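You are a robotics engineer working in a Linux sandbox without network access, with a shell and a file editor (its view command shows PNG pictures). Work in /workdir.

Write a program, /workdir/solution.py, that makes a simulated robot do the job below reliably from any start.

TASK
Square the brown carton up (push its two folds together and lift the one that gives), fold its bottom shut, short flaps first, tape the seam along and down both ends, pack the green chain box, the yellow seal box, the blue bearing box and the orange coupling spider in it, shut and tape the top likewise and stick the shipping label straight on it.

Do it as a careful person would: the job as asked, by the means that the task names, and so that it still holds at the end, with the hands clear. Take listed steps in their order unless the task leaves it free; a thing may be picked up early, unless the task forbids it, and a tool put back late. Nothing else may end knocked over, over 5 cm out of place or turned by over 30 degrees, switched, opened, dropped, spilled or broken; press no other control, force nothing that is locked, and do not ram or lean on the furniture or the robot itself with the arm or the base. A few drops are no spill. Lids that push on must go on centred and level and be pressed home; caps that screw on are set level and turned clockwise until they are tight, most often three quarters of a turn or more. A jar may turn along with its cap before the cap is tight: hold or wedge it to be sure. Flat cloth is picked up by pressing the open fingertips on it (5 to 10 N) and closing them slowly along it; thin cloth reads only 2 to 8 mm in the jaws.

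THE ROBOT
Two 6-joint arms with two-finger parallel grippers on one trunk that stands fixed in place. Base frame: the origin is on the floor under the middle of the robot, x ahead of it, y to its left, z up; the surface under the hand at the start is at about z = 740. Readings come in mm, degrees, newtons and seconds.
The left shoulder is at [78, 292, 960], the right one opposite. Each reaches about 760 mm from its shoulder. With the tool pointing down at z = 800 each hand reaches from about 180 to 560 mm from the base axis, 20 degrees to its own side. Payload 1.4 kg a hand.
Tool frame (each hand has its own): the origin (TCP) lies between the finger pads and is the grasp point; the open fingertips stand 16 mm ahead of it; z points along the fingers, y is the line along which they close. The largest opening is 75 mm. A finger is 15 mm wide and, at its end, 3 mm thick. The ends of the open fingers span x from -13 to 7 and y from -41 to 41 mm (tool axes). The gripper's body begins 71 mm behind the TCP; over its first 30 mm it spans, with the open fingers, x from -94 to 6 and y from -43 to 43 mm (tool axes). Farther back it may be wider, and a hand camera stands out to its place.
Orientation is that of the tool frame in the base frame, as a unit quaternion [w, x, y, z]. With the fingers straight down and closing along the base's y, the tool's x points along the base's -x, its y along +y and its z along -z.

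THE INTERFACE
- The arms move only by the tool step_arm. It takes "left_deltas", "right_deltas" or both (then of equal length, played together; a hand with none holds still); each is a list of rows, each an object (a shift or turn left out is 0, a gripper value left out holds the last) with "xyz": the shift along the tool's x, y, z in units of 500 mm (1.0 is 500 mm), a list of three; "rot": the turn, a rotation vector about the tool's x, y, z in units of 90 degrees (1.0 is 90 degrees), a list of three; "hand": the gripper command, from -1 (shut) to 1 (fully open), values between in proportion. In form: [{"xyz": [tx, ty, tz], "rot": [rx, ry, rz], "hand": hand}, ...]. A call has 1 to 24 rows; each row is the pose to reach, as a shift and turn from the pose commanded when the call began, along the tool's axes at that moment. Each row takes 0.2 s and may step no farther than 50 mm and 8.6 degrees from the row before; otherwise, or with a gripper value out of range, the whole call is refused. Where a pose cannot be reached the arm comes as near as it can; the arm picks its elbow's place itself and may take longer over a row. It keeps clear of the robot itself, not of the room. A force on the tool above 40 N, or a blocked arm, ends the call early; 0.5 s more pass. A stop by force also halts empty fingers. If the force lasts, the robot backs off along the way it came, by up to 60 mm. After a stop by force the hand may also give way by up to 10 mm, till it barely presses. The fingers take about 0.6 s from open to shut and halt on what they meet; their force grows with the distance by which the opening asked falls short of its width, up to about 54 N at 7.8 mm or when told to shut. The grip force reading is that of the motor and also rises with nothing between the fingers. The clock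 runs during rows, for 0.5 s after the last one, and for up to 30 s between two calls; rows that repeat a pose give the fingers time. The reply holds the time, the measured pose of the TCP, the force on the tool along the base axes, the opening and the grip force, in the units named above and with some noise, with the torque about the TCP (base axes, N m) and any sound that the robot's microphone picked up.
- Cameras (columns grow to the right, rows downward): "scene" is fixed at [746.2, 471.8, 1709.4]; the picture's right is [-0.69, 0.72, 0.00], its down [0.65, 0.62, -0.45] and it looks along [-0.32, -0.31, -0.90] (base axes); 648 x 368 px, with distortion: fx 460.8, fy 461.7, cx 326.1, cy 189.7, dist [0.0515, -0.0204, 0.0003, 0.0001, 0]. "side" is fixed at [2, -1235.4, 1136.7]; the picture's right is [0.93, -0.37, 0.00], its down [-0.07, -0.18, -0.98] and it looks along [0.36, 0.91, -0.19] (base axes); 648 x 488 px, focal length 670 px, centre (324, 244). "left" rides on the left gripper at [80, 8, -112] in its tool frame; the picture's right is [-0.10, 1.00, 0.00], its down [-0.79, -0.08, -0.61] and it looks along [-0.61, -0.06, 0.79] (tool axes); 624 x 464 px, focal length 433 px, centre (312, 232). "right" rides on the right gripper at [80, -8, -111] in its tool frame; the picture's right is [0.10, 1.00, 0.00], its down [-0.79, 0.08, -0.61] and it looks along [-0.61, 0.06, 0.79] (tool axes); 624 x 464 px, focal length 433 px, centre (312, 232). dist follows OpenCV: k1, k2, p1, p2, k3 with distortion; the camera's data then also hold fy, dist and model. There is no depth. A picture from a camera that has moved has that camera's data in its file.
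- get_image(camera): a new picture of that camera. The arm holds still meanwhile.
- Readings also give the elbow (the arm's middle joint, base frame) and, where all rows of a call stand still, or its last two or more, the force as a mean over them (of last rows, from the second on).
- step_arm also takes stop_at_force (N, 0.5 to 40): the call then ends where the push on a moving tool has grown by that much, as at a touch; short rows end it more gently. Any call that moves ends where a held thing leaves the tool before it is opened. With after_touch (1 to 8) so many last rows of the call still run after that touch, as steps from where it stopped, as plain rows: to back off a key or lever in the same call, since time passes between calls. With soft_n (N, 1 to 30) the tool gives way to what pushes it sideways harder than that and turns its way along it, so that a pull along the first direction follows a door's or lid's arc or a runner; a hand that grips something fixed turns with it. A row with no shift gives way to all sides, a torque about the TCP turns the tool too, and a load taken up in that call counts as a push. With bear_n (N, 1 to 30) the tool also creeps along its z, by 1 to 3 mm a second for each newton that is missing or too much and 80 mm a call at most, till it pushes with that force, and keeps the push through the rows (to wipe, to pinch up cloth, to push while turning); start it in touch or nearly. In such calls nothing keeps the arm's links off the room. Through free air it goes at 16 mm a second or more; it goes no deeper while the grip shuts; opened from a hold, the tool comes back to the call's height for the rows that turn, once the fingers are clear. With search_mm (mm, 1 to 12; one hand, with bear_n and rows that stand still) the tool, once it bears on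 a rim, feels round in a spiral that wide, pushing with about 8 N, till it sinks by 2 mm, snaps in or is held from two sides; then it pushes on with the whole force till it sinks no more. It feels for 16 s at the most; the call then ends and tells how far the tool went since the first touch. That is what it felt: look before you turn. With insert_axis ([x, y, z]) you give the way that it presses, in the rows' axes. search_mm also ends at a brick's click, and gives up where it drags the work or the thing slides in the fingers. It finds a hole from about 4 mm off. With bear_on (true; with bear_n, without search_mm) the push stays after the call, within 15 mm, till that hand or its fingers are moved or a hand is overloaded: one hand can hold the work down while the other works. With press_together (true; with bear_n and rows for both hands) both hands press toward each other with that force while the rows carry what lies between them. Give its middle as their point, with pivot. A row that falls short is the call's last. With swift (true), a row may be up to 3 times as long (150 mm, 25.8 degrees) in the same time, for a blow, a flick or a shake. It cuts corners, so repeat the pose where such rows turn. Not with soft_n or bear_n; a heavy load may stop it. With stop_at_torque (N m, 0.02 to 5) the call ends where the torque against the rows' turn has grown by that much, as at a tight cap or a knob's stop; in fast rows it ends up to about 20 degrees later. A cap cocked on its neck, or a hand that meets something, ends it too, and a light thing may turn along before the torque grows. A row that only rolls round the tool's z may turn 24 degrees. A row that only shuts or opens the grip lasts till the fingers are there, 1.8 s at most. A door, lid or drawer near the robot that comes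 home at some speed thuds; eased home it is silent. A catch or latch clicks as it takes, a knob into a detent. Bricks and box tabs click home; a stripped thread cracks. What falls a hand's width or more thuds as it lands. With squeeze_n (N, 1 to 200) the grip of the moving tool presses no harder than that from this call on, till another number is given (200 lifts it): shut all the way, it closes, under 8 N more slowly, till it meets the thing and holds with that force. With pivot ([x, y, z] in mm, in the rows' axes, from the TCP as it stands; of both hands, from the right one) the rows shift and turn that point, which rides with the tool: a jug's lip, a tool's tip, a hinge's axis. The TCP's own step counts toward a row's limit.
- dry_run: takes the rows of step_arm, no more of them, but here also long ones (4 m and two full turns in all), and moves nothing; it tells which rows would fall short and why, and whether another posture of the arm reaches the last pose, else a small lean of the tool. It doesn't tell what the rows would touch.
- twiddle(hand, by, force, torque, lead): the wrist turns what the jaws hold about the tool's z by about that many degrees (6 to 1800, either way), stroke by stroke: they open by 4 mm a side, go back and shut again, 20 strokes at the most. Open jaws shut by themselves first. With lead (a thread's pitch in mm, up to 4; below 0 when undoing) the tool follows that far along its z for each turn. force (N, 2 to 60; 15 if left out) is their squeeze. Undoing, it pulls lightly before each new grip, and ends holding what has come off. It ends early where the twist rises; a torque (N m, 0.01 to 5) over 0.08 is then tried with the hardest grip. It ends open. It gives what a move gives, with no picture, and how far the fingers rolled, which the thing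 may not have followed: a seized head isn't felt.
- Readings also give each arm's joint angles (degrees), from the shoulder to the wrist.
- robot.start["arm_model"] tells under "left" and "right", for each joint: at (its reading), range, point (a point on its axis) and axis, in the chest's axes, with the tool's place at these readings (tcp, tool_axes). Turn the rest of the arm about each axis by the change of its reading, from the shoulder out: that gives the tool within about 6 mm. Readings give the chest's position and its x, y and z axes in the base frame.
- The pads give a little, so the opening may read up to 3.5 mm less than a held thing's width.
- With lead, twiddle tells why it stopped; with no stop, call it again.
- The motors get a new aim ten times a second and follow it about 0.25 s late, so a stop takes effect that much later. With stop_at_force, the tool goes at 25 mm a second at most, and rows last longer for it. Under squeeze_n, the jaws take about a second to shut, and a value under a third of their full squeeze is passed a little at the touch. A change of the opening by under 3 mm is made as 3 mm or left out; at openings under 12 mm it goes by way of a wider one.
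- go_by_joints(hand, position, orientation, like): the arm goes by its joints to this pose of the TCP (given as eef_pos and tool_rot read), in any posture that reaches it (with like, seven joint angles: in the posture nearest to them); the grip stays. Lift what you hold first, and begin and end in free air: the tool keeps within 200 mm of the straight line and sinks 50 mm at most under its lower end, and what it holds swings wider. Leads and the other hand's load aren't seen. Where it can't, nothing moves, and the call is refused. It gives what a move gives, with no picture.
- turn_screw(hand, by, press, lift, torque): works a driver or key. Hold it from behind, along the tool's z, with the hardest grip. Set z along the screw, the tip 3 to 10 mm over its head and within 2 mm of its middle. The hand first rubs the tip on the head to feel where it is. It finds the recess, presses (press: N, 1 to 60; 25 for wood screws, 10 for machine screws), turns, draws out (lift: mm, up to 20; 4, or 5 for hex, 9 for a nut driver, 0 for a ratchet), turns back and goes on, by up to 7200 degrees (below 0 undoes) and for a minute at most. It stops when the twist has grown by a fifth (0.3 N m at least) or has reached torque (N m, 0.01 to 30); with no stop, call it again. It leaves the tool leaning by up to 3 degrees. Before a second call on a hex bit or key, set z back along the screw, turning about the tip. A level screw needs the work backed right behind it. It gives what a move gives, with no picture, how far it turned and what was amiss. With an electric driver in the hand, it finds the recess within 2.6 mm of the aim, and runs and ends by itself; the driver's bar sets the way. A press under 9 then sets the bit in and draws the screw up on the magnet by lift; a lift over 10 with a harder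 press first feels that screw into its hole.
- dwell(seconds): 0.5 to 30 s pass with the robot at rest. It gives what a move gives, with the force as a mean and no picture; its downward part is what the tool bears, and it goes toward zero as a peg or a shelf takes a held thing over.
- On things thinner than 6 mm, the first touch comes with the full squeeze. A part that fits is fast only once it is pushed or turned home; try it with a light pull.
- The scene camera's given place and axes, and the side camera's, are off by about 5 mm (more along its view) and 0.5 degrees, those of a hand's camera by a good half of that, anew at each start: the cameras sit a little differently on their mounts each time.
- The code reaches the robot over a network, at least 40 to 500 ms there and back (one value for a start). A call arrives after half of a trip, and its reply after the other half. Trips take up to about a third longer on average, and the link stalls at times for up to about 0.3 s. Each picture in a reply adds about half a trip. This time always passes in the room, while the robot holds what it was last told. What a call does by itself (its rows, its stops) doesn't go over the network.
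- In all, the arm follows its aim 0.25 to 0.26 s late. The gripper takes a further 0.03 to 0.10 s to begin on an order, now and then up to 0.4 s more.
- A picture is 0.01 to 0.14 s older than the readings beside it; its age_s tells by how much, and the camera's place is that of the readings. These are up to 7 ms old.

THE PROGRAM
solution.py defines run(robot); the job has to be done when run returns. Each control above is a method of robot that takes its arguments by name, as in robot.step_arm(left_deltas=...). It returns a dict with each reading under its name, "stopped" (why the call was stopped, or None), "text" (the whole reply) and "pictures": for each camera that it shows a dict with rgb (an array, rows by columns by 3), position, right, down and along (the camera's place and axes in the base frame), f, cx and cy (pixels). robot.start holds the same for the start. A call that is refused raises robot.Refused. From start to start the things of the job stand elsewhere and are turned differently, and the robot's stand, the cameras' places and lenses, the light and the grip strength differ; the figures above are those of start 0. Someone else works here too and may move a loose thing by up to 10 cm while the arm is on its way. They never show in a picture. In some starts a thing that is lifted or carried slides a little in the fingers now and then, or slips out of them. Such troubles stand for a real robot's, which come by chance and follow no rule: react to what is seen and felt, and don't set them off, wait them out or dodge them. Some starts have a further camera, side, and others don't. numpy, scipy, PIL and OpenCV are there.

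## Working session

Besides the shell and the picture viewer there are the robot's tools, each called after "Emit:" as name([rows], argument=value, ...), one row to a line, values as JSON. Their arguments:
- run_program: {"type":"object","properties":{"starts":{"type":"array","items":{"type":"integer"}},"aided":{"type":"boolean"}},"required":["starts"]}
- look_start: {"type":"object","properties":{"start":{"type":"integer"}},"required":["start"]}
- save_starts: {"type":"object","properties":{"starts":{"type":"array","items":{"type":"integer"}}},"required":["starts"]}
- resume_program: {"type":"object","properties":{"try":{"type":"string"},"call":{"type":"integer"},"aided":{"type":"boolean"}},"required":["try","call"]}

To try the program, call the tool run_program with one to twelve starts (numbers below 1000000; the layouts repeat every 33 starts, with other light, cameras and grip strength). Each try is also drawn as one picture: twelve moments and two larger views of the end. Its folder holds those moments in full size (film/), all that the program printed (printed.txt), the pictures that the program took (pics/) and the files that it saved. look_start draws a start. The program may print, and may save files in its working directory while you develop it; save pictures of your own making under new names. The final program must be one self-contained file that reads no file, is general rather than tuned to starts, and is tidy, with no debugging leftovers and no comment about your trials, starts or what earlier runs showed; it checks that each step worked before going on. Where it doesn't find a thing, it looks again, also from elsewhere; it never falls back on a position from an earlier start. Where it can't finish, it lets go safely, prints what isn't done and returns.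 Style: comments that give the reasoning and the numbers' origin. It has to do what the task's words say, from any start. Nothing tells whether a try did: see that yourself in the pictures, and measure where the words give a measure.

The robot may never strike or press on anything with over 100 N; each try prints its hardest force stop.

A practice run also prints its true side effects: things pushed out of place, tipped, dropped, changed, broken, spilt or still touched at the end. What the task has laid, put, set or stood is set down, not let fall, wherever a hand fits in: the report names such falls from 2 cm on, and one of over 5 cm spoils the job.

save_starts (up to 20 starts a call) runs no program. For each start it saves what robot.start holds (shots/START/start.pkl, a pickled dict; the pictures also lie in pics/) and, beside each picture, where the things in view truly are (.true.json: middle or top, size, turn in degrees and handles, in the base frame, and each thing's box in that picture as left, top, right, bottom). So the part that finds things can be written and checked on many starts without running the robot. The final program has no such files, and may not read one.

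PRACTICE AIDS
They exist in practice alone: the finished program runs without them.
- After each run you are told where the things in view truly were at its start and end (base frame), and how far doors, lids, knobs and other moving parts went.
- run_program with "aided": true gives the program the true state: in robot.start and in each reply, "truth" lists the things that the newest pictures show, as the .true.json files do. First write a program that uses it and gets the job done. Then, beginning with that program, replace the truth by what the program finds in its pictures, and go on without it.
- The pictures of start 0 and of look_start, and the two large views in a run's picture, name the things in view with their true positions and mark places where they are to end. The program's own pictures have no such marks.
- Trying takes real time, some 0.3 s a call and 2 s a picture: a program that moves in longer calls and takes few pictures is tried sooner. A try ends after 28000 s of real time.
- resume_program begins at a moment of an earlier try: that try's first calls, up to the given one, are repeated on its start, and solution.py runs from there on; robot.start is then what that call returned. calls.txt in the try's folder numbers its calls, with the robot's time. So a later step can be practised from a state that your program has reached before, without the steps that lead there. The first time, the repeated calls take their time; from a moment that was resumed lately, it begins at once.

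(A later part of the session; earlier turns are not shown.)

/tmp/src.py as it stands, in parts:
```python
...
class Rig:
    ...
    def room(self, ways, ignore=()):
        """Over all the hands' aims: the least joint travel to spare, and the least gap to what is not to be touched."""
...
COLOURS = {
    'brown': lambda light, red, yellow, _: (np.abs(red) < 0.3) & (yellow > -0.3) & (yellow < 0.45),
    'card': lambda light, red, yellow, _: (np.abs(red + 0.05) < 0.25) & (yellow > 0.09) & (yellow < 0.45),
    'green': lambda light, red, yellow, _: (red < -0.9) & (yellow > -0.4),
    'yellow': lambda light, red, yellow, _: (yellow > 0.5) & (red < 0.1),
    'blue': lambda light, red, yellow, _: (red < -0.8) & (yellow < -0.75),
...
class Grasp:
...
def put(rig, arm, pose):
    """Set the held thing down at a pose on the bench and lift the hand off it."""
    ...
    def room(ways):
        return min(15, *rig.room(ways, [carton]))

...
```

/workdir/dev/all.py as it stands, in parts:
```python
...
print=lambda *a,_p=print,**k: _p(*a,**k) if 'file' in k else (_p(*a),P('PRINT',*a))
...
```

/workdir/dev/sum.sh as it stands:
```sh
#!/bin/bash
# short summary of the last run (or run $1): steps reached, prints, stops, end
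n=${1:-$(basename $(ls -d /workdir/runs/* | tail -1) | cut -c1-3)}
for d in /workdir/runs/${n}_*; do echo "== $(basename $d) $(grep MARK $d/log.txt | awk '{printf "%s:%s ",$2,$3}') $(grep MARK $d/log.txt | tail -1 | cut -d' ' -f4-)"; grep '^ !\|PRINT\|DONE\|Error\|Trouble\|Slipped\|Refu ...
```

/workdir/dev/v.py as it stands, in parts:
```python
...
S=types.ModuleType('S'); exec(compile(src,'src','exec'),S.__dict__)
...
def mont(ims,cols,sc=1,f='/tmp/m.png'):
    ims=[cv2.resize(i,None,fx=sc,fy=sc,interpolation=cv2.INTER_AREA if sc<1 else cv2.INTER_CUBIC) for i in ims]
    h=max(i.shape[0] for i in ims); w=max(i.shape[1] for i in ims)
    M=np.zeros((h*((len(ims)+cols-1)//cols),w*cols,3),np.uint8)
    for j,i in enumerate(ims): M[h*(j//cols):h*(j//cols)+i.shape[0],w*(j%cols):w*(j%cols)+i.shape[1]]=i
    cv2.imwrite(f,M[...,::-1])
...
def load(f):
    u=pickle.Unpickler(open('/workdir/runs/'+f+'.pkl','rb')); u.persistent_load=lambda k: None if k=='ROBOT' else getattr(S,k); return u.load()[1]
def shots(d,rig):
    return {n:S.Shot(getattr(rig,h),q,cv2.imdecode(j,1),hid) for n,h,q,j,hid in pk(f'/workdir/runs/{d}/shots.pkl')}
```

Emit:
run_program(starts=[1,12,20,24,10,0,18], aided=true)

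```text
start 1: the program ran to its end; ended at 1621 s after 780 calls; force stops 0; side effects: none; picture: runs/071_start1/film.png
truly, at the start (base frame, mm): brown carton middle [352.0, 144.0, 742.0], turned -84.0 degrees; green chain box middle [525.0, 297.0, 752.0], turned -163.0 degrees; brown carton inside top [307.0, 140.0, 818.0], turned -84.0 degrees; yellow seal box middle [315.0, 507.0, 755.0], turned 119.0 degrees; blue bearing box middle [373.0, 340.0, 750.0], turned 1.0 degrees; orange coupling spider middle [498.0, 421.0, 749.0], turned 128.0 degrees; shipping label middle [388.0, -412.0, 815.0], turned -95.0 degrees; brown carton back bottom flap middle [278.0, -14.0, 751.0], turned to 0.0 degrees (shut 90.0, open 0.0); brown carton right bottom flap middle [285.0, -43.0, 744.0], turned to -0.0 degrees (shut 90.0, open 0.0); brown carton back wall middle [366.0, -5.0, 751.0], turned to 178.0 degrees (shut 90.0, open 0.0); brown carton front bottom flap middle [263.0, 136.0, 742.0], turned to 0.0 degrees (shut 90.0, open 0.0); brown carton right wall middle [369.0, -35.0, 744.0], turned to 2.0 degrees (shut 90.0, open 0.0); brown carton left bottom flap middle [264.0, 166.0, 748.0], turned to 0.0 degrees (shut 90.0, open 0.0); brown carton left wall middle [349.0, 174.0, 748.0], turned to 2.0 degrees (shut 90.0, open 0.0); brown carton back top flap middle [455.0, 4.0, 751.0], turned to 0.0 degrees (shut 90.0, open 0.0); brown carton right top flap middle [454.0, -27.0, 744.0], turned to -0.0 degrees (shut 90.0, open 0.0)
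truly, at the end (base frame, mm): brown carton middle [373.0, 73.0, 792.0], turned 42.0 degrees; green chain box middle [444.0, -26.0, 759.0], turned 38.0 degrees; brown carton inside top [424.0, 15.0, 748.0], turned 42.0 degrees; yellow seal box middle [406.0, 26.0, 762.0], turned 39.0 degrees; blue bearing box middle [411.0, 26.0, 787.0], turned -140.0 degrees; orange coupling spider middle [414.0, 29.0, 806.0], turned 42.0 degrees; shipping label middle [454.0, 0.0, 845.0], turned -49.0 degrees
truly, parts that move: brown carton back bottom flap turns from 90 (shut) to 0 (open) degrees: 0 at the start, 0 to 90.3 on the way, 90 at the end; brown carton right bottom flap turns from 90 (shut) to 0 (open) degrees: -0 at the start, -0 to 157.2 on the way, 89.7 at the end; brown carton back wall turns from 90 (shut) to 0 (open) degrees: 178 at the start, 45 to 178 on the way, 92.6 at the end; brown carton front bottom flap turns from 90 (shut) to 0 (open) degrees: 0 at the start, 0 to 90.3 on the way, 90 at the end; brown carton right wall turns from 90 (shut) to 0 (open) degrees: 2 at the start, 2 to 135 on the way, 87.4 at the end; brown carton left bottom flap turns from 90 (shut) to 0 (open) degrees: 0 at the start, 0 to 155.3 on the way, 89.7 at the end; brown carton left wall turns from 90 (shut) to 0 (open) degrees: 2 at the start, 2 to 135 on the way, 87.4 at the end; brown carton back top flap turns from 90 (shut) to 0 (open) degrees: 0 at the start, -3 to 90.4 on the way, 90.3 at the end

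start 12: the program ran to its end; ended at 1747 s after 876 calls; force stops 1, the hardest at 54 N; side effects: none; picture: runs/071_start12/film.png
truly, at the start (base frame, mm): brown carton middle [397.0, 24.0, 742.0], turned -1.0 degrees; green chain box middle [412.0, 318.0, 752.0], turned -85.0 degrees; brown carton inside top [397.0, -20.0, 818.0], turned -1.0 degrees; yellow seal box middle [317.0, 370.0, 755.0], turned -60.0 degrees; blue bearing box middle [313.0, 257.0, 750.0], turned 128.0 degrees; orange coupling spider middle [266.0, 160.0, 749.0], turned 76.0 degrees; shipping label middle [420.0, -396.0, 815.0], turned -97.0 degrees; brown carton left top flap middle [368.0, 110.0, 748.0], turned to 0.0 degrees (shut 90.0, open 0.0); brown carton front top flap middle [398.0, 113.0, 742.0], turned to 0.0 degrees (shut 90.0, open 0.0); brown carton left bottom flap middle [366.0, -60.0, 748.0], turned to 0.0 degrees (shut 90.0, open 0.0); brown carton left wall middle [367.0, 25.0, 748.0], turned to 2.0 degrees (shut 90.0, open 0.0); brown carton front bottom flap middle [396.0, -64.0, 742.0], turned to 0.0 degrees (shut 90.0, open 0.0); brown carton back top flap middle [548.0, 111.0, 751.0], turned to 0.0 degrees (shut 90.0, open 0.0); brown carton back wall middle [547.0, 22.0, 751.0], turned to 178.0 degrees (shut 90.0, open 0.0); red tape gun middle [491.0, -181.0, 769.0], turned 0.0 degrees; brown carton back bottom flap middle [546.0, -66.0, 751.0], turned to 0.0 degrees (shut 90.0, open 0.0)
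truly, at the end (base frame, mm): brown carton middle [367.0, 63.0, 792.0], turned 47.0 degrees; green chain box middle [442.0, -24.0, 759.0], turned -137.0 degrees; brown carton inside top [424.0, 11.0, 748.0], turned 47.0 degrees; yellow seal box middle [406.0, 25.0, 762.0], turned -136.0 degrees; blue bearing box middle [408.0, 27.0, 787.0], turned -44.0 degrees; orange coupling spider middle [411.0, 25.0, 806.0], turned 166.0 degrees; shipping label middle [530.0, -99.0, 740.0], turned -173.0 degrees; label feeder middle [446.0, -400.0, 777.0], turned -97.0 degrees; red tape gun middle [284.0, -322.0, 769.0], turned 60.0 degrees; brown carton left wall middle [353.0, -65.0, 792.0], turned to 87.4 degrees (shut 90.0, open 0.0); brown carton left top flap middle [378.0, -36.0, 839.0], turned to 89.9 degrees (shut 90.0, open 0.0); brown carton back wall middle [484.0, -36.0, 792.0], turned to 92.6 degrees (shut 90.0, open 0.0); brown carton back top flap middle [456.0, -10.0, 843.0], turned to 90.2 degrees (shut 90.0, open 0.0); brown carton left bottom flap middle [378.0, -36.0, 745.0], turned to 89.7 degrees (shut 90.0, open 0.0); brown carton back bottom flap middle [456.0, -10.0, 742.0], turned to 90.0 degrees (shut 90.0, open 0.0); brown carton front top flap middle [395.0, 37.0, 843.0], turned to 90.1 degrees (shut 90.0, open 0.0)
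truly, parts that move: brown carton left top flap turns from 90 (shut) to 0 (open) degrees: 0 at the start, 0 to 158.8 on the way, 89.9 at the end; brown carton front top flap turns from 90 (shut) to 0 (open) degrees: 0 at the start, 0 to 90.3 on the way, 90.1 at the end; brown carton left bottom flap turns from 90 (shut) to 0 (open) degrees: 0 at the start, 0 to 159.2 on the way, 89.7 at the end; brown carton left wall turns from 90 (shut) to 0 (open) degrees: 2 at the start, 2 to 135 on the way, 87.4 at the end; brown carton front bottom flap turns from 90 (shut) to 0 (open) degrees: 0 at the start, -0.3 to 90.3 on the way, 90 at the end; brown carton back top flap turns from 90 (shut) to 0 (open) degrees: 0 at the start, -2.6 to 90.3 on the way, 90.2 at the end; brown carton back wall turns from 90 (shut) to 0 (open) degrees: 178 at the start, 45 to 178 on the way, 92.6 at the end; brown carton back bottom flap turns from 90 (shut) to 0 (open) degrees: 0 at the start, 0 to 90.3 on the way, 90 at the end
Trying again: the label does not come off the feeder.
Trying again: the right arm was stopped on its way.

start 20: the program ran to its end; ended at 984 s after 463 calls; force stops 2, the hardest at 46 N; side effects: none; picture: runs/071_start20/film.png
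truly, at the start (base frame, mm): brown carton middle [402.0, 56.0, 742.0], turned -90.0 degrees; green chain box middle [406.0, 277.0, 752.0], turned 93.0 degrees; brown carton inside top [357.0, 56.0, 818.0], turned -90.0 degrees; yellow seal box middle [306.0, 366.0, 755.0], turned -10.0 degrees; blue bearing box middle [563.0, 230.0, 750.0], turned 64.0 degrees; orange coupling spider middle [249.0, 227.0, 749.0], turned 38.0 degrees; shipping label middle [481.0, -442.0, 815.0], turned -112.0 degrees; brown carton back bottom flap middle [313.0, -94.0, 751.0], turned to 0.0 degrees (shut 90.0, open 0.0); brown carton front bottom flap middle [313.0, 56.0, 742.0], turned to 0.0 degrees (shut 90.0, open 0.0); brown carton right bottom flap middle [317.0, -124.0, 744.0], turned to -0.0 degrees (shut 90.0, open 0.0); brown carton left bottom flap middle [317.0, 86.0, 748.0], turned to 0.0 degrees (shut 90.0, open 0.0); brown carton back wall middle [402.0, -94.0, 751.0], turned to 178.0 degrees (shut 90.0, open 0.0); brown carton left wall middle [402.0, 86.0, 748.0], turned to 2.0 degrees (shut 90.0, open 0.0); brown carton right wall middle [402.0, -124.0, 744.0], turned to 2.0 degrees (shut 90.0, open 0.0); brown carton left top flap middle [487.0, 86.0, 748.0], turned to 0.0 degrees (shut 90.0, open 0.0); brown carton front top flap middle [491.0, 56.0, 742.0], turned to 0.0 degrees (shut 90.0, open 0.0)
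truly, at the end (base frame, mm): brown carton middle [485.0, -36.0, 792.0], turned -136.0 degrees; green chain box middle [416.0, 58.0, 759.0], turned 40.0 degrees; brown carton inside top [433.0, 20.0, 748.0], turned -136.0 degrees; yellow seal box middle [306.0, 340.0, 755.0], turned -10.0 degrees; blue bearing box middle [564.0, 405.0, 750.0], turned -59.0 degrees; orange coupling spider middle [249.0, 227.0, 749.0], turned 38.0 degrees; shipping label middle [481.0, -442.0, 815.0], turned -112.0 degrees; brown carton back top flap middle [375.0, 73.0, 881.0], turned to -0.8 degrees (shut 90.0, open 0.0); brown carton left top flap middle [508.0, 92.0, 877.0], turned to 0.0 degrees (shut 90.0, open 0.0); brown carton front top flap middle [485.0, -35.0, 881.0], turned to 1.4 degrees (shut 90.0, open 0.0); brown carton right top flap middle [354.0, -55.0, 877.0], turned to 1.3 degrees (shut 90.0, open 0.0); brown carton back wall middle [376.0, 72.0, 792.0], turned to 92.0 degrees (shut 90.0, open 0.0); brown carton left wall middle [508.0, 92.0, 792.0], turned to 88.0 degrees (shut 90.0, open 0.0); brown carton right wall middle [353.0, -55.0, 792.0], turned to 88.0 degrees (shut 90.0, open 0.0); brown carton back bottom flap middle [402.0, 44.0, 742.0], turned to 90.2 degrees (shut 90.0, open 0.0); brown carton left bottom flap middle [481.0, 65.0, 746.0], turned to 89.9 degrees (shut 90.0, open 0.0)
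truly, parts that move: brown carton back bottom flap turns from 90 (shut) to 0 (open) degrees: 0 at the start, -1.5 to 90.3 on the way, 90.2 at the end; brown carton front bottom flap turns from 90 (shut) to 0 (open) degrees: 0 at the start, -1.5 to 90.3 on the way, 90.2 at the end; brown carton right bottom flap turns from 90 (shut) to 0 (open) degrees: -0 at the start, -0 to 155.8 on the way, 89.9 at the end; brown carton left bottom flap turns from 90 (shut) to 0 (open) degrees: 0 at the start, 0 to 154.6 on the way, 89.9 at the end; brown carton back wall turns from 90 (shut) to 0 (open) degrees: 178 at the start, 45 to 178 on the way, 92 at the end; brown carton left wall turns from 90 (shut) to 0 (open) degrees: 2 at the start, 2 to 135 on the way, 88 at the end; brown carton right wall turns from 90 (shut) to 0 (open) degrees: 2 at the start, 2 to 135 on the way, 88 at the end; brown carton left top flap turns from 90 (shut) to 0 (open) degrees: 0 at the start, 0 to 0 on the way, 0 at the end
Trying again: the left camera finds no view.
Trying again: the left camera finds no view.

start 24: the program ran to its end; ended at 517 s after 255 calls; force stops 0; side effects: none; picture: runs/071_start24/film.png
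truly, at the start (base frame, mm): brown carton middle [451.0, 103.0, 742.0], turned 1.0 degrees; green chain box middle [467.0, 452.0, 752.0], turned -124.0 degrees; brown carton inside top [451.0, 58.0, 818.0], turned 1.0 degrees; yellow seal box middle [368.0, 556.0, 755.0], turned 92.0 degrees; blue bearing box middle [624.0, 274.0, 750.0], turned -42.0 degrees; orange coupling spider middle [334.0, 457.0, 749.0], turned -38.0 degrees; shipping label middle [584.0, -383.0, 815.0], turned -86.0 degrees; brown carton left bottom flap middle [422.0, 17.0, 748.0], turned to 0.0 degrees (shut 90.0, open 0.0); brown carton front bottom flap middle [452.0, 14.0, 742.0], turned to 0.0 degrees (shut 90.0, open 0.0); brown carton left top flap middle [420.0, 187.0, 748.0], turned to 0.0 degrees (shut 90.0, open 0.0); brown carton left wall middle [421.0, 102.0, 748.0], turned to 2.0 degrees (shut 90.0, open 0.0); brown carton front top flap middle [450.0, 191.0, 742.0], turned to 0.0 degrees (shut 90.0, open 0.0); red tape gun middle [493.0, -171.0, 769.0], turned 3.0 degrees; brown carton back top flap middle [600.0, 193.0, 751.0], turned to 0.0 degrees (shut 90.0, open 0.0); brown carton back bottom flap middle [602.0, 16.0, 751.0], turned to 0.0 degrees (shut 90.0, open 0.0); brown carton back wall middle [601.0, 104.0, 751.0], turned to 178.0 degrees (shut 90.0, open 0.0)
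truly, at the end (base frame, mm): brown carton middle [366.0, 111.0, 742.0], turned -35.0 degrees; green chain box middle [467.0, 452.0, 752.0], turned -124.0 degrees; brown carton inside top [341.0, 75.0, 819.0], turned -35.0 degrees; yellow seal box middle [368.0, 556.0, 755.0], turned 92.0 degrees; blue bearing box middle [588.0, 402.0, 750.0], turned 30.0 degrees; orange coupling spider middle [334.0, 457.0, 749.0], turned -38.0 degrees; shipping label middle [584.0, -383.0, 815.0], turned -86.0 degrees; brown carton back bottom flap middle [438.0, -48.0, 751.0], turned to 0.3 degrees (shut 90.0, open 0.0); brown carton right bottom flap middle [465.0, -62.0, 744.0], turned to -0.1 degrees (shut 90.0, open 0.0); brown carton left top flap middle [391.0, 198.0, 748.0], turned to 0.0 degrees (shut 90.0, open 0.0); brown carton front bottom flap middle [315.0, 39.0, 742.0], turned to -0.0 degrees (shut 90.0, open 0.0); brown carton left wall middle [342.0, 129.0, 748.0], turned to 2.0 degrees (shut 90.0, open 0.0); brown carton back wall middle [489.0, 25.0, 751.0], turned to 178.0 degrees (shut 90.0, open 0.0); brown carton front top flap middle [418.0, 184.0, 742.0], turned to 0.0 degrees (shut 90.0, open 0.0); brown carton left bottom flap middle [293.0, 59.0, 748.0], turned to 0.0 degrees (shut 90.0, open 0.0); brown carton back top flap middle [540.0, 98.0, 751.0], turned to 0.5 degrees (shut 90.0, open 0.0)
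truly, parts that move: brown carton left bottom flap turns from 90 (shut) to 0 (open) degrees: 0 at the start, 0 to 0 on the way, 0 at the end; brown carton front bottom flap turns from 90 (shut) to 0 (open) degrees: 0 at the start, -0.1 to 0 on the way, -0 at the end; brown carton left top flap turns from 90 (shut) to 0 (open) degrees: 0 at the start, 0 to 0 on the way, 0 at the end; brown carton left wall turns from 90 (shut) to 0 (open) degrees: 2 at the start, 2 to 2 on the way, 2 at the end; brown carton front top flap turns from 90 (shut) to 0 (open) degrees: 0 at the start, 0 to 0 on the way, 0 at the end; brown carton back top flap turns from 90 (shut) to 0 (open) degrees: 0 at the start, 0 to 0.5 on the way, 0.5 at the end; brown carton back bottom flap turns from 90 (shut) to 0 (open) degrees: 0 at the start, 0 to 0.5 on the way, 0.3 at the end; brown carton back wall turns from 90 (shut) to 0 (open) degrees: 178 at the start, 178 to 178 on the way, 178 at the end
Trying again: the orange coupling spider was not found.
Trying again: the orange coupling spider was not found.
Trying again: there is no room to work on the carton.
Trying again: there is no room to work on the carton.

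start 10: the program ran to its end; ended at 1514 s after 727 calls; force stops 0; side effects: none; picture: runs/071_start10/film.png
truly, at the start (base frame, mm): brown carton middle [354.0, 89.0, 742.0], turned -84.0 degrees; green chain box middle [411.0, 485.0, 752.0], turned 141.0 degrees; brown carton inside top [310.0, 84.0, 818.0], turned -84.0 degrees; yellow seal box middle [477.0, 352.0, 755.0], turned -15.0 degrees; blue bearing box middle [323.0, 281.0, 750.0], turned -126.0 degrees; orange coupling spider middle [506.0, 262.0, 749.0], turned 92.0 degrees; shipping label middle [453.0, -448.0, 815.0], turned -109.0 degrees; brown carton back bottom flap middle [280.0, -69.0, 751.0], turned to 0.0 degrees (shut 90.0, open 0.0); brown carton right bottom flap middle [287.0, -99.0, 744.0], turned to -0.0 degrees (shut 90.0, open 0.0); brown carton back wall middle [369.0, -61.0, 751.0], turned to 178.0 degrees (shut 90.0, open 0.0); brown carton right wall middle [372.0, -91.0, 744.0], turned to 2.0 degrees (shut 90.0, open 0.0); brown carton front bottom flap middle [266.0, 80.0, 742.0], turned to 0.0 degrees (shut 90.0, open 0.0); brown carton left bottom flap middle [267.0, 110.0, 748.0], turned to 0.0 degrees (shut 90.0, open 0.0); brown carton left wall middle [351.0, 119.0, 748.0], turned to 2.0 degrees (shut 90.0, open 0.0); brown carton back top flap middle [457.0, -52.0, 751.0], turned to 0.0 degrees (shut 90.0, open 0.0); brown carton right top flap middle [456.0, -82.0, 744.0], turned to -0.0 degrees (shut 90.0, open 0.0)
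truly, at the end (base frame, mm): brown carton middle [379.0, 74.0, 792.0], turned 41.0 degrees; green chain box middle [446.0, -27.0, 758.0], turned 40.0 degrees; brown carton inside top [429.0, 16.0, 748.0], turned 41.0 degrees; yellow seal box middle [415.0, 28.0, 762.0], turned -142.0 degrees; blue bearing box middle [417.0, 31.0, 787.0], turned 130.0 degrees; orange coupling spider middle [419.0, 30.0, 806.0], turned -79.0 degrees; shipping label middle [453.0, 0.0, 845.0], turned -49.0 degrees
truly, parts that move: brown carton back bottom flap turns from 90 (shut) to 0 (open) degrees: 0 at the start, 0 to 90.3 on the way, 90 at the end; brown carton right bottom flap turns from 90 (shut) to 0 (open) degrees: -0 at the start, -0 to 158.5 on the way, 89.7 at the end; brown carton back wall turns from 90 (shut) to 0 (open) degrees: 178 at the start, 45 to 178 on the way, 92.1 at the end; brown carton right wall turns from 90 (shut) to 0 (open) degrees: 2 at the start, 2 to 135 on the way, 87.9 at the end; brown carton front bottom flap turns from 90 (shut) to 0 (open) degrees: 0 at the start, -0.6 to 90.3 on the way, 90 at the end; brown carton left bottom flap turns from 90 (shut) to 0 (open) degrees: 0 at the start, 0 to 156 on the way, 89.7 at the end; brown carton left wall turns from 90 (shut) to 0 (open) degrees: 2 at the start, 2 to 135 on the way, 87.9 at the end; brown carton back top flap turns from 90 (shut) to 0 (open) degrees: 0 at the start, -2 to 90.3 on the way, 90.3 at the end

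start 0: the program ran to its end; ended at 1688 s after 757 calls; force stops 1, the hardest at 43 N; side effects: none; picture: runs/071_start0/film.png
truly, at the start (base frame, mm): brown carton middle [435.0, 64.0, 742.0], turned -67.0 degrees; green chain box middle [623.0, 223.0, 752.0], turned 82.0 degrees; brown carton inside top [394.0, 46.0, 818.0], turned -67.0 degrees; yellow seal box middle [391.0, 442.0, 755.0], turned -177.0 degrees; blue bearing box middle [383.0, 312.0, 750.0], turned 55.0 degrees; orange coupling spider middle [488.0, 451.0, 749.0], turned -32.0 degrees; shipping label middle [554.0, -435.0, 815.0], turned -97.0 degrees; brown carton front bottom flap middle [353.0, 29.0, 742.0], turned to 0.0 degrees (shut 90.0, open 0.0); brown carton left bottom flap middle [345.0, 58.0, 748.0], turned to 0.0 degrees (shut 90.0, open 0.0); brown carton back bottom flap middle [412.0, -109.0, 751.0], turned to 0.0 degrees (shut 90.0, open 0.0); brown carton right bottom flap middle [428.0, -135.0, 744.0], turned to -0.0 degrees (shut 90.0, open 0.0); brown carton left wall middle [423.0, 91.0, 748.0], turned to 2.0 degrees (shut 90.0, open 0.0); brown carton back wall middle [494.0, -74.0, 751.0], turned to 178.0 degrees (shut 90.0, open 0.0); brown carton left top flap middle [501.0, 125.0, 748.0], turned to 0.0 degrees (shut 90.0, open 0.0); brown carton front top flap middle [516.0, 99.0, 742.0], turned to 0.0 degrees (shut 90.0, open 0.0); brown carton back top flap middle [575.0, -39.0, 751.0], turned to 0.0 degrees (shut 90.0, open 0.0)
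truly, at the end (base frame, mm): brown carton middle [382.0, 75.0, 792.0], turned 44.0 degrees; green chain box middle [455.0, -23.0, 758.0], turned -137.0 degrees; brown carton inside top [436.0, 20.0, 748.0], turned 44.0 degrees; yellow seal box middle [420.0, 32.0, 762.0], turned -139.0 degrees; blue bearing box middle [422.0, 33.0, 787.0], turned -137.0 degrees; orange coupling spider middle [424.0, 32.0, 806.0], turned 105.0 degrees; shipping label middle [462.0, 3.0, 845.0], turned -45.0 degrees
truly, parts that move: brown carton front bottom flap turns from 90 (shut) to 0 (open) degrees: 0 at the start, 0 to 90.4 on the way, 90 at the end; brown carton left bottom flap turns from 90 (shut) to 0 (open) degrees: 0 at the start, 0 to 159.9 on the way, 89.7 at the end; brown carton back bottom flap turns from 90 (shut) to 0 (open) degrees: 0 at the start, 0 to 90.4 on the way, 90 at the end; brown carton right bottom flap turns from 90 (shut) to 0 (open) degrees: -0 at the start, -0 to 164 on the way, 89.7 at the end; brown carton left wall turns from 90 (shut) to 0 (open) degrees: 2 at the start, 2 to 135 on the way, 87.9 at the end; brown carton back wall turns from 90 (shut) to 0 (open) degrees: 178 at the start, 45 to 178 on the way, 92.1 at the end; brown carton left top flap turns from 90 (shut) to 0 (open) degrees: 0 at the start, 0 to 152.5 on the way, 89.9 at the end; brown carton front top flap turns from 90 (shut) to 0 (open) degrees: 0 at the start, -0.5 to 90.3 on the way, 90.1 at the end

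start 18: the program ran to its end; ended at 1818 s after 834 calls; force stops 1, the hardest at 49 N; side effects: none; picture: runs/071_start18/film.png
truly, at the start (base frame, mm): brown carton middle [453.0, 131.0, 742.0], turned -71.0 degrees; green chain box middle [671.0, 406.0, 752.0], turned 110.0 degrees; brown carton inside top [411.0, 116.0, 818.0], turned -71.0 degrees; yellow seal box middle [468.0, 462.0, 755.0], turned -117.0 degrees; blue bearing box middle [518.0, 321.0, 750.0], turned 155.0 degrees; orange coupling spider middle [619.0, 260.0, 749.0], turned -42.0 degrees; shipping label middle [481.0, -411.0, 815.0], turned -106.0 degrees; brown carton back bottom flap middle [418.0, -40.0, 751.0], turned to 0.0 degrees (shut 90.0, open 0.0); brown carton front bottom flap middle [369.0, 102.0, 742.0], turned to 0.0 degrees (shut 90.0, open 0.0); brown carton left bottom flap middle [363.0, 132.0, 748.0], turned to 0.0 degrees (shut 90.0, open 0.0); brown carton right bottom flap middle [431.0, -67.0, 744.0], turned to -0.0 degrees (shut 90.0, open 0.0); brown carton back wall middle [502.0, -11.0, 751.0], turned to 178.0 degrees (shut 90.0, open 0.0); brown carton left wall middle [444.0, 159.0, 748.0], turned to 2.0 degrees (shut 90.0, open 0.0); brown carton right wall middle [512.0, -40.0, 744.0], turned to 2.0 degrees (shut 90.0, open 0.0); brown carton back top flap middle [586.0, 18.0, 751.0], turned to 0.0 degrees (shut 90.0, open 0.0); brown carton front top flap middle [537.0, 160.0, 742.0], turned to 0.0 degrees (shut 90.0, open 0.0)
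truly, at the end (base frame, mm): brown carton middle [407.0, 87.0, 792.0], turned 28.0 degrees; green chain box middle [443.0, -25.0, 759.0], turned 25.0 degrees; brown carton inside top [443.0, 19.0, 748.0], turned 28.0 degrees; yellow seal box middle [429.0, 36.0, 762.0], turned -155.0 degrees; blue bearing box middle [435.0, 35.0, 787.0], turned -64.0 degrees; orange coupling spider middle [432.0, 34.0, 806.0], turned 149.0 degrees; shipping label middle [465.0, -1.0, 846.0], turned -61.0 degrees; label feeder middle [506.0, -418.0, 777.0], turned -106.0 degrees; red tape gun middle [634.0, -323.0, 769.0], turned -69.0 degrees; brown carton back wall middle [482.0, -47.0, 792.0], turned to 91.8 degrees (shut 90.0, open 0.0); brown carton back top flap middle [465.0, -13.0, 843.0], turned to 90.2 degrees (shut 90.0, open 0.0); brown carton left top flap middle [383.0, -11.0, 839.0], turned to 89.9 degrees (shut 90.0, open 0.0); brown carton left wall middle [350.0, -29.0, 792.0], turned to 88.2 degrees (shut 90.0, open 0.0); brown carton back bottom flap middle [465.0, -13.0, 742.0], turned to 90.0 degrees (shut 90.0, open 0.0); brown carton left bottom flap middle [383.0, -11.0, 745.0], turned to 89.7 degrees (shut 90.0, open 0.0); brown carton right top flap middle [506.0, 51.0, 839.0], turned to 89.9 degrees (shut 90.0, open 0.0)
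truly, parts that move: brown carton back bottom flap turns from 90 (shut) to 0 (open) degrees: 0 at the start, 0 to 90.4 on the way, 90 at the end; brown carton front bottom flap turns from 90 (shut) to 0 (open) degrees: 0 at the start, -0.1 to 90.4 on the way, 90 at the end; brown carton left bottom flap turns from 90 (shut) to 0 (open) degrees: 0 at the start, 0 to 165.5 on the way, 89.7 at the end; brown carton right bottom flap turns from 90 (shut) to 0 (open) degrees: -0 at the start, -0 to 168 on the way, 89.7 at the end; brown carton back wall turns from 90 (shut) to 0 (open) degrees: 178 at the start, 45 to 178 on the way, 91.8 at the end; brown carton left wall turns from 90 (shut) to 0 (open) degrees: 2 at the start, 2 to 135 on the way, 88.2 at the end; brown carton right wall turns from 90 (shut) to 0 (open) degrees: 2 at the start, 2 to 135 on the way, 88.2 at the end; brown carton back top flap turns from 90 (shut) to 0 (open) degrees: 0 at the start, -1.8 to 90.3 on the way, 90.2 at the end
Trying again: the green chain box could not be moved aside.
Trying again: no free way for the right arm.
Trying again: the right hand cannot reach [ 541. -310.  850.].
```

```bash
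cd /workdir; dev/sum.sh | cut -c1-220
```

```text
== 071_start0 k0:58 k1:108 k2:134 k3:163 k4:176 k5:177 k6:201 k7:213 k8:254 k9:330 k10:359 k11:497 k12:509 k13:521 k14:535 k15:579 k16:655 k17:729 k18:751  t=1678 real=1737
 ! 88 clear_the_way/set_aside/put/move  5 (left hand): F a 
DONE [] [382  75 792] bbf=90 btf=90 fbf=90 ftf=90 lbf=90 ltf=90 lw=88 rbf=90 rtf=90
== 071_start1 k0:57 k1:103 k2:129 k3:159 k4:171 k5:172 k6:183 k7:195 k8:239 k9:329 k10:354 k11:485 k12:498 k13:524 k14:536 k15:580 k16:671 k17:750 k18:774  t=1613 real=1785
DONE [] [373  73 792] bbf=90 btf=90 fbf=90 ftf=90 lbf=90 ltf=90 lw=87 rbf=90 rtf=92
== 071_start10 k0:61 k1:123 k2:147 k3:177 k4:189 k5:190 k6:201 k7:215 k8:257 k9:334 k10:360 k11:460 k12:473 k13:486 k14:499 k15:542 k16:624 k17:699 k18:721  t=1506 real=1613
DONE [] [379  74 792] bbf=90 btf=90 fbf=90 ftf=90 lbf=90 ltf=90 lw=88 rbf=90 rtf=90
== 071_start12 k0:56 k1:118 k2:202 k3:232 k4:245 k5:246 k6:258 k7:271 k8:314 k9:397 k10:424 k11:580 k12:593 k13:606 k14:618 k15:660 k16:739 crash:876  t=1747 real=1882
 ! 85 clear_the_way/set_aside/put/move  4 (left hand): F a 
PRINT Trying again: the label does not come off the feeder.
 ! 851 stick_label/peel/go  
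 ! 853 stick_label/peel/go  
 ! 855 stick_label/peel/go  
PRINT Trying again: the right arm was stopped on its way.
 ! 858 withdraw/shift  
 ! 871 stick_label/peel/go  
 ! 873 stick_label/peel/go  
 ! 875 stick_label/peel/go  
    raise Trouble(f'the 
<run_path>.Trouble: the right arm was stopped on its way
== 071_start18 k0:57 k1:93 k2:122 k3:151 k4:163 k5:164 k6:193 k7:205 k8:250 k9:330 k10:355 k11:587 k12:601 k13:615 k14:630 k15:674 k16:753 crash:834  t=1818 real=1896
PRINT Trying again: the green chain box could not be moved aside.
 ! 623 <lambda>/turn_to/grip  
 ! 781 stick_label/lay/go  2 (left hand): F a 
PRINT Trying again: no free way for the right arm.
 ! 785 withdraw/shift  
PRINT Trying again: the right hand cannot reach [ 541. -310.  850.].
    raise Trouble(f'the 
<run_path>.Trouble: the right hand cannot reach [ 620. -456.  852.]
== 071_start20 k0:58 k1:109 k2:166 k3:196 k4:209 k5:210 k6:221 k7:235 k8:280 k9:369 k10:396 crash:463  t=984 real=938
 ! 130 slide_flat/slide/move  3 (right hand): F  
 ! 131 slide_flat/slide/move  5 (right hand): F  
 ! 286 ain/tape_seam/take_gun/pick/move  
 ! 287 ain/tape_seam/take_gun/pick/move  
 ! 288 empt/tape_seam/take_gun/pick/settle/move  
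 ! 289 empt/tape_seam/take_gun/pick/settle/move  
 ! 290 ain/tape_seam/take_gun/pick/move  
 ! 298 ain/tape_seam/take_gun/pick/move  
PRINT Trying again: the left camera finds no view.
PRINT Trying again: the left camera finds no view.
    raise Trouble(f'the 
<run_path>.Trouble: the left camera finds no view
== 071_start24 k0:57 k1:177 crash:255  t=517 real=408
PRINT Trying again: the orange coupling spider was not found.
PRINT Trying again: the orange coupling spider was not found.
PRINT Trying again: there is no room to work on the carton.
PRINT Trying again: there is no room to work on the carton.
    raise Trouble('there is no room to work on the carton')
<run_path>.Trouble: there is no room to work on the carton
```

```bash
cd /workdir
cat src/n_label.py; for s in 12 18; do echo "=== $s"; sed -n '/^## 16/,$p' runs/071_start$s/log.txt | grep -v "^  File\|^    [a-z~ ]" | cut -c1-210 | head -32; done
```

```text
# ----------------------------------------------------------------- labelling

PINCH = 14.0    # how much of the label's free end, which overhangs the feeder by 22 mm, is taken


def label_place(carton):
    """Where the label's middle goes, on a long flap as the card shows it, and the heading along which it is laid."""
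    ahead = carton.lengthwise(30)
    return carton.middle + Z * (HINGE[LONG] + BOARD) + heading(ahead - 90) * 30, ahead


class Pinched:
    """The label in the right fingers. They point along it and `dip` degrees down, close on its faces, and have the
    camera on one `side`. `slip` holds how far it sits too far ahead and to the left, its turn, and its droop."""

    def __init__(self, arm, side, dip):
        self.arm, self.level = arm, tool(-90 * side, 0, (90 - dip) * side)
        self.slip = vec(0, 0, 0, dip + 11)

    @property
    def axes(self):
        """Its axes in the tool's."""
        return self.level.T @ turn(Y * self.slip[3]) @ turn(Z * self.slip[2])

    def points(self, count=3):
        """A grid over it, in the tool's axes."""
        middle = vec(LABEL_LENGTH / 2 - PINCH + self.slip[0], self.slip[1], 0)
        return FINGERTIP + patch(middle, (LABEL_LENGTH / 2, LABEL_WIDTH / 2), 0, count) @ self.axes.T

    def blocks(self):
        p, R = self.arm.pose
        return [(p + R @ self.points().mean(0), R @ self.axes, (LABEL_LENGTH / 2, LABEL_WIDTH / 2, 0.2))]

    def peeling(self, feeder):
        """The way to the label's free end, and up with it at 55 degrees."""
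        free = LABEL_LENGTH - PINCH
        path = ((-40, 25, 34), (-24, 0, 34), (0, 0, 34), (free * (1 - cos(55)), free * sin(55), 0), (60, free + 45, 0))
        return [at_tip(feeder.point(PINCH - LABEL_LENGTH / 2 + x, 0, LABEL_HEIGHT + z), feeder.axes @ self.level, opening)
                for x, z, opening in path]

    def laying(self, carton):
        """The way that sets the label's far end on the carton, swings the rest down round it, and draws the opened
        fingers back. They stop 12 degrees short of flat, as lower down they would kink the label."""
        (middle, ahead), free = label_place(carton), LABEL_LENGTH - PINCH + self.slip[0]
        R = turn(Z * ahead) @ turn(Y * self.slip[3]) @ self.axes.T
        # Bowed as it is, the label ends up 9 mm short of where a straight one would.
        far = middle + turn(Z * ahead) @ vec(LABEL_LENGTH / 2 + 9, -self.slip[1], 0)
        path = [(self.slip[3], 0, 35, 0)] + [(angle, 0, 0, 0) for angle in np.linspace(self.slip[3], 12, 5)]
        path += [(12, 12, 0, 12), (12, 30, 4, 12), (12, 50, 20, 12)]
        return [at_tip(far - heading(ahead) * (free * cos(angle) + back) + Z * (free * sin(angle) + up), R, opening)
                for angle, back, up, opening in path]

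    def measure(self, rig):
        """Look with the other hand how it hangs. False if the fingers are empty."""
        p, R = self.arm.pose
        points = p + self.points(7) @ R.T
        for _ in range(3):
            shot = look(rig, rig.other(self.arm), points, (260, 360), 55, facing=R @ self.axes[:, 2])
            pixels = project(shot.camera, points[shot.shows(points, shot.camera)])[0]
            if len(pixels) > 20 and COLOURS['white'](*shot.sample(shot.hues, pixels[None])[0].T).mean() > 0.25:
                break
        else:
            return False
        planned = self.slip.copy()
        for k, span in ((1, 16), (0, 14), (2, 24), (1, 8)):
            sweep([shot], self, self.slip, k, self.slip[k] + np.arange(-span, span + 1, 2.0))
        if fit([shot], self, [(self.slip, vec(6, 6, 6, 4)), (shot.wobble, WOBBLE)], (10, 6, 4, 3), 4.0) < 0.5:
            self.slip[:] = planned
        return True


def dabbing(rig, carton, middle, ahead, places):
    """The left hand's way to press the label on, place by place. A wipe would drag the light carton along."""
    def way(R):
        tips = [middle + turn(Z * ahead) @ vec(u, v, 0) for u, v in places]
        dabs = [at_tip(tip + Z * up, R, 0, -Z * force) for tip in tips for up, force in ((13, 0), (0, 7), (0, 7), (13, 0))]
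        return {rig.left: [at_tip(tips[0] + Z * 45, R, 0), *dabs, at_tip(tips[-1] + Z * 45, R, 0)]}

    return best_ways(rig, carton, [way(tool(180, -pitch, roll)) for roll in (20, 35) for pitch in (25, 35, 15)])[rig.left]


def peel(rig, carton, feeder):
    """Take the label off the feeder and hold it over the carton, which is first turned to suit the grasp."""
    arm = rig.right
    rig.go(rig.left, REST)
    find(rig, arm, feeder)
    held = max((Pinched(arm, side, dip) for dip in (38, 46) for side in (1, -1)),
               key=lambda held: min(9, *rig.room({arm: held.peeling(feeder)}, [feeder])))
    for _ in range(3):
        was = carton.lengthwise(30)
        spin = max((0, 30, 45, 60, -30), key=lambda spin: min(15, *rig.room(
            {arm: held.laying(carton.moved(carton.pose + (0, 0, spin)))}, [carton])))
        if spin == 0:
            break
        slide(rig, carton, vec(*rig.bench.spot[:2], carton.pose[2] + spin), was + 90)
        rig.go(rig.left, REST)
        find(rig, arm, feeder)
    way = held.peeling(feeder)
    rig.go(arm, way[0])
    for aim, step in ((way[1], 10), (way[2], 6)):
        rig.move({arm: aim}, step)
        rig.settle({arm: aim}, 1.5, 2)
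    rig.grip(arm, 0, squeeze_n=20)
    rig.move({arm: way[3:]}, 6)
    arm.load = np.column_stack([held.points(), np.full(9, 12)])
    rig.go(arm, held.laying(carton)[0])
    rig.settle({arm: held.laying(carton)[0]})
    return held


def lay(rig, carton, held):
    """Lay the label down. The left hand holds its far end while the right one lets go."""
    left, right = rig.arms
    way, dabs = held.laying(carton), dabbing(rig, carton, *label_place(carton), [(40, 0)])
    rig.move({right: way[0]}, 10)
    rig.settle({right: way[0]})
    rig.move({right: way[1:6]}, 6, hold=1)
    rig.release(right)
    rig.go(left, dabs[0])
    rig.move({left: dabs[1]}, 12)
    rig.settle({left: dabs[1]}, 2.0, 2)
    rig.move({left: dabs[2]}, 6, hold=2)
    rig.grip(right, 12, squeeze_n=200)
    rig.move({right: way[6:]}, 5, hold=1)
    rig.go(right, REST)
    rig.move({left: dabs[4:]}, 10)


def press_on(rig, carton, middle, ahead, places):
    dabs = dabbing(rig, carton, middle, ahead, places)
    rig.go(rig.left, dabs[0])
    rig.move({rig.left: dabs[1]}, 12)
    rig.settle({rig.left: dabs[1]}, 2.0, 2)
    rig.move({rig.left: dabs[2:]}, 7)


def stuck_label(rig, carton):
    """The label as it is seen on the carton, or None."""
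    (middle, ahead), label = label_place(carton), Thing('label')
    plan = Plan(middle[:2] - 180, middle[:2] + 180, 3.0)
    for _ in range(3):
        label.pose[:] = *middle[:2], ahead
        shot = look(rig, rig.left, patch(middle, (90, 60), ahead), (240, 340), 55)
        fit([shot], carton, [(shot.wobble, 3 * WOBBLE)], (10, 6, 4))
        if label.spot([shot], plan, norm(plan.xy - middle[:2]) < 60) > 0.3 and label.pin([shot]) > 0.52:
            return label
    return None


def stick_label(rig, carton):
    for _ in range(3):
        held = peel(rig, carton, rig.feeder)
        if held.measure(rig):
            break
        rig.release(rig.right)
    else:
        raise Trouble('the label does not come off the feeder')
    lay(rig, carton, held)
    middle, ahead = label_place(carton)
    press_on(rig, carton, middle, ahead, [(u, 0) for u in (42, 53, *range(31, -58, -11))])
    label = stuck_label(rig, carton)
    if label is None:
        raise Trouble('the label is not seen on the carton')
    press_on(rig, carton, vec(*label.pose[:2], middle[2]), label.pose[2],
             [(u * side, 24 * side) for side in (1, -1) for u in range(-50, 51, 20)])
    skew = abs(wrap(label.pose[2] - ahead, 180))
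    if skew > 8:
        rig.doubts.append(f'the label is {skew:.0f} degrees askew')
=== 12
## 16 stick the label on
   sight 742 label  True 0.87 [ 433.2 -388.9   -7. ] ([420, -396, 815], -97.0)
   pinched 761 False 0.87 [ 0.  0.  0. 57.] ([454, -30, 933], -112.0)
   sight 764 label  True 0.77 [ 485.8 -403.1 -186.9] ([348, -356, 942], -135.0)
   watch 779 0.70 [423.8  38.2 199.5] op[87.2] [90 90 90 90 90 90 90 90] | bbf=90 btf=90 fbf=90 ftf=90 lbf=90 ltf=90 lw=87 rbf=90 rtf=90
   sight 782 label  True 0.64 [ 486.  -401.6 -186.7] ([388, -354, 949], -152.0)
   watch 794 0.72 [428.9  15.5 227.7] op[87.2] [90 90 90 90 90 90 90 90] | bbf=90 btf=90 fbf=90 ftf=90 lbf=90 ltf=90 lw=87 rbf=90 rtf=90
   sight 797 label  True 0.79 [ 429.3 -393.7 -366.8] ([530, -99, 740], -173.0)
   pinched 813 False 0.79 [ 0.  0.  0. 57.] ([530, -99, 740], -173.0)
   sight 816 label  True 0.76 [ 432.6 -392.3 -366.9] ([530, -99, 740], -173.0)
   pinched 833 False 0.76 [ 0.  0.  0. 57.] ([530, -99, 740], -173.0)
PRINT Trying again: the label does not come off the feeder.
   watch 842 0.70 [430.9  17.2 227.6] op[87.1] [90 90 90 90 34 82 60 80] | bbf=90 btf=90 fbf=90 ftf=90 lbf=90 ltf=90 lw=87 rbf=90 rtf=90
   sight 845 label  False 0.12 [ 432.6 -392.3 -366.9] ([530, -99, 740], -173.0)
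   sight 847 label  False 0.12 [ 432.6 -392.3 -366.9] ([530, -99, 740], -173.0)
   sight 849 label  True 0.55 [ 457.3 -376.4 -455.5] ([530, -99, 740], -173.0)
 ! 851 main/attempt/stick_label/peel/go  {'right hand out of reach, approached as f': 'row 3 (row 3: joint 4 at its end (1 is at the shoulder); short by 11.0 mm and 6.0 de
 ! 853 main/attempt/stick_label/peel/go  {'right hand out of reach, approached as f': 'row 3 (row 3: joint 4 at its end (1 is at the shoulder); short by 10.0 mm and 6.0 de
 ! 855 main/attempt/stick_label/peel/go  {'right hand out of reach, approached as f': 'row 3 (row 3: joint 4 at its end (1 is at the shoulder); short by 10.0 mm and 6.0 de
PRINT Trying again: the right arm was stopped on its way.
 ! 858 main/attempt/withdraw/shift  {'right hand out of reach, approached as f': 'row 1 (row 1: joint 4 at its end (1 is at the shoulder); short by 9.0 mm and 0.0 deg
   watch 865 0.67 [428.5  18.8 227.8] op[87.2] [ 90  90  90  90  83  78  89 108] | bbf=90 btf=90 fbf=90 ftf=90 lbf=90 ltf=90 lw=87 rbf=90 rtf=90
   sight 868 label  False 0.29 [ 457.3 -376.4 -455.5] ([530, -99, 740], -173.0)
   sight 870 label  True 0.57 [ 460.1 -371.1 -457. ] ([530, -99, 740], -173.0)
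 ! 871 main/attempt/stick_label/peel/go  {'right hand out of reach, approached as f': 'row 18 (row 18: joint 4 at its end (1 is at the shoulder); short by 4.0 mm and 3.0 d
 ! 873 main/attempt/stick_label/peel/go  {'right hand out of reach, approached as f': 'row 2 (row 2: joint 4 at its end (1 is at the shoulder); short by 6.0 mm and 6.0 deg
 ! 875 main/attempt/stick_label/peel/go  {'right hand out of reach, approached as f': 'row 2 (row 2: joint 4 at its end (1 is at the shoulder); short by 6.0 mm and 6.0 deg
most recent call last):
    P('##',rig.k,JOB[rig.k][0]); attempt(rig,JOB[rig.k][1]); rig.k+=1; mark(rig,f'k{rig.k}')
<run_path>.Trouble: the right arm was stopped on its way

MARK crash 876 t=1747 real=1882
=== 18
## 16 stick the label on
   sight 756 label  True 0.88 [ 476.6 -417.4  -16.1] ([481, -411, 815], -106.0)
   pinched 772 True 0.69 [-5.3  2.8 -2.9 49.3] ([465, -19, 926], -113.0)
 ! 781 main/attempt/stick_label/lay/go stopped in row 2 (left hand): the force on the tool passed its limit a {'stopped in row 2 (left hand)': 'the force on the tool passed its limit at 49 N (the readings are f
PRINT Trying again: no free way for the right arm.
 ! 785 main/attempt/withdraw/shift  {'right hand out of reach, approached as f': 'row 8 (row 8: the arm would meet the other arm; short by 12.0 mm and 0.0 degrees)'}
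   watch 797 0.77 [403.5  14.6 152.7] op[88.] [ 90  90  90  90 114  69  89  99] | bbf=90 btf=90 fbf=90 ftf=90 lbf=90 ltf=90 lw=88 rbf=90 rtf=90
   sight 800 label  False 0.29 [ 476.6 -417.4  -16.1] ([400, -14, 846], -116.0)
   sight 802 label  False 0.33 [ 476.6 -417.4  -16.1] ([400, -14, 846], -116.0)
   sight 804 label  True 0.63 [ 506.1 -399.5 -106.2] ([400, -14, 846], -116.0)
   watch 818 0.69 [442.3  18.5 207.4] op[88.] [ 90  90  90  90 114  69  89  99] | bbf=90 btf=90 fbf=90 ftf=90 lbf=90 ltf=90 lw=88 rbf=90 rtf=90
   sight 821 label  True 0.64 [ 514.5 -402.1 -106.7] ([465, -1, 846], -61.0)
PRINT Trying again: the right hand cannot reach [ 541. -310.  850.].
   watch 830 0.80 [442.   19.3 207.4] op[87.8] [ 90  90  90  90  95  99 109  91] | bbf=90 btf=90 fbf=90 ftf=90 lbf=90 ltf=90 lw=88 rbf=90 rtf=90
   sight 833 label  True 0.73 [ 530.1 -428.5 -196.2] ([465, -1, 846], -61.0)
[rig.k][1]); rig.k+=1; mark(rig,f'k{rig.k}')
<run_path>.Trouble: the right hand cannot reach [ 620. -456.  852.]

MARK crash 834 t=1818 real=1896
```

```bash
cd /workdir && sed -n '/^77[2-9] /p;/^78[0-5] /p' runs/071_start18/trace.txt | cut -c1-150; cat > /tmp/a.py <<'E'
import sys; sys.path.insert(0,'dev')
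from v import *
d='071_start12'
rig=load(d+'/k16'); sh=shots(d,rig); ns=[n for n in sh if 745<n<763]; print(ns)
ims=[]
for n in ns:
    s=sh[n]; im=s.rgb.copy(); w=S.COLOURS['white'](*np.moveaxis(s.hues,-1,0)); im[w&(np.indices(w.shape).sum(0)%6==0)]=(255,0,0); ims.append(im)
print(rig.left.bench_tone)
mont(ims,3,0.7)
E
python3 /tmp/a.py
```

```text
773 1672 main/attempt/stick_label/lay/move L[ 462  202 1095] F[0 0 1] g75 R[427  -2 972] F[1 4 1] g0  
774 1677 main/attempt/stick_label/lay/move L[ 462  202 1095] F[0 0 0] g75 R[396  12 884] F[1 0 1] g0  
775 1683 main/attempt/stick_label/lay/go L[468 -22 906] F[ 3 -1  0] g0 R[396  12 884] F[ 0 -2  0] g0  
776 1684 main/attempt/stick_label/lay/move L[461 -20 881] F[-2  0  6] g0 R[396  13 880] F[ 2  3 -3] g0  
777 1685 main/attempt/stick_label/lay/settle/move L[461 -20 877] F[-6  3 13] g0 R[395  13 877] F[ 4  0 -7] g1  
778 1688 main/attempt/stick_label/lay/move L[454 -20 865] F[ 0  4 32] g0 R[395  14 876] F[  0  -4 -14] g0  
779 1689 main/attempt/stick_label/lay/grip L[453 -21 863] F[-1  2 29] g0 R[391  16 869] F[  2  -2 -16] g11  
780 1693 main/attempt/stick_label/lay/move L[417  -8 854] F[-16   6  30] g0 R[352  32 876] F[ 20 -10 -22] g12  
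781 1695 main/attempt/stick_label/lay/go L[391 -11 862] F[-4  0 10] g0 R[344  35 879] F[-1 -3  0] g12 stopped in row 2 (left hand): the force on the t
783 1698 main/attempt/withdraw/relax L[387 -13 864] F[ 3 -1  2] g0 R[343  31 878] F[ 0 -2 -1] g12  
784 1701 main/attempt/withdraw/shift L[388 -14 977] F[-3  2 -2] g0 R[343  31 878] F[-1 -3  1] g12  
785 1703 main/attempt/withdraw/shift L[388 -14 977] F[-2  3 -2] g0 R[344  30 951] F[ 0  0 -1] g12  {'right hand out of reach, approached as f': 'row 8
[757, 759, 761]
[4.9 0.6 0.6]
```

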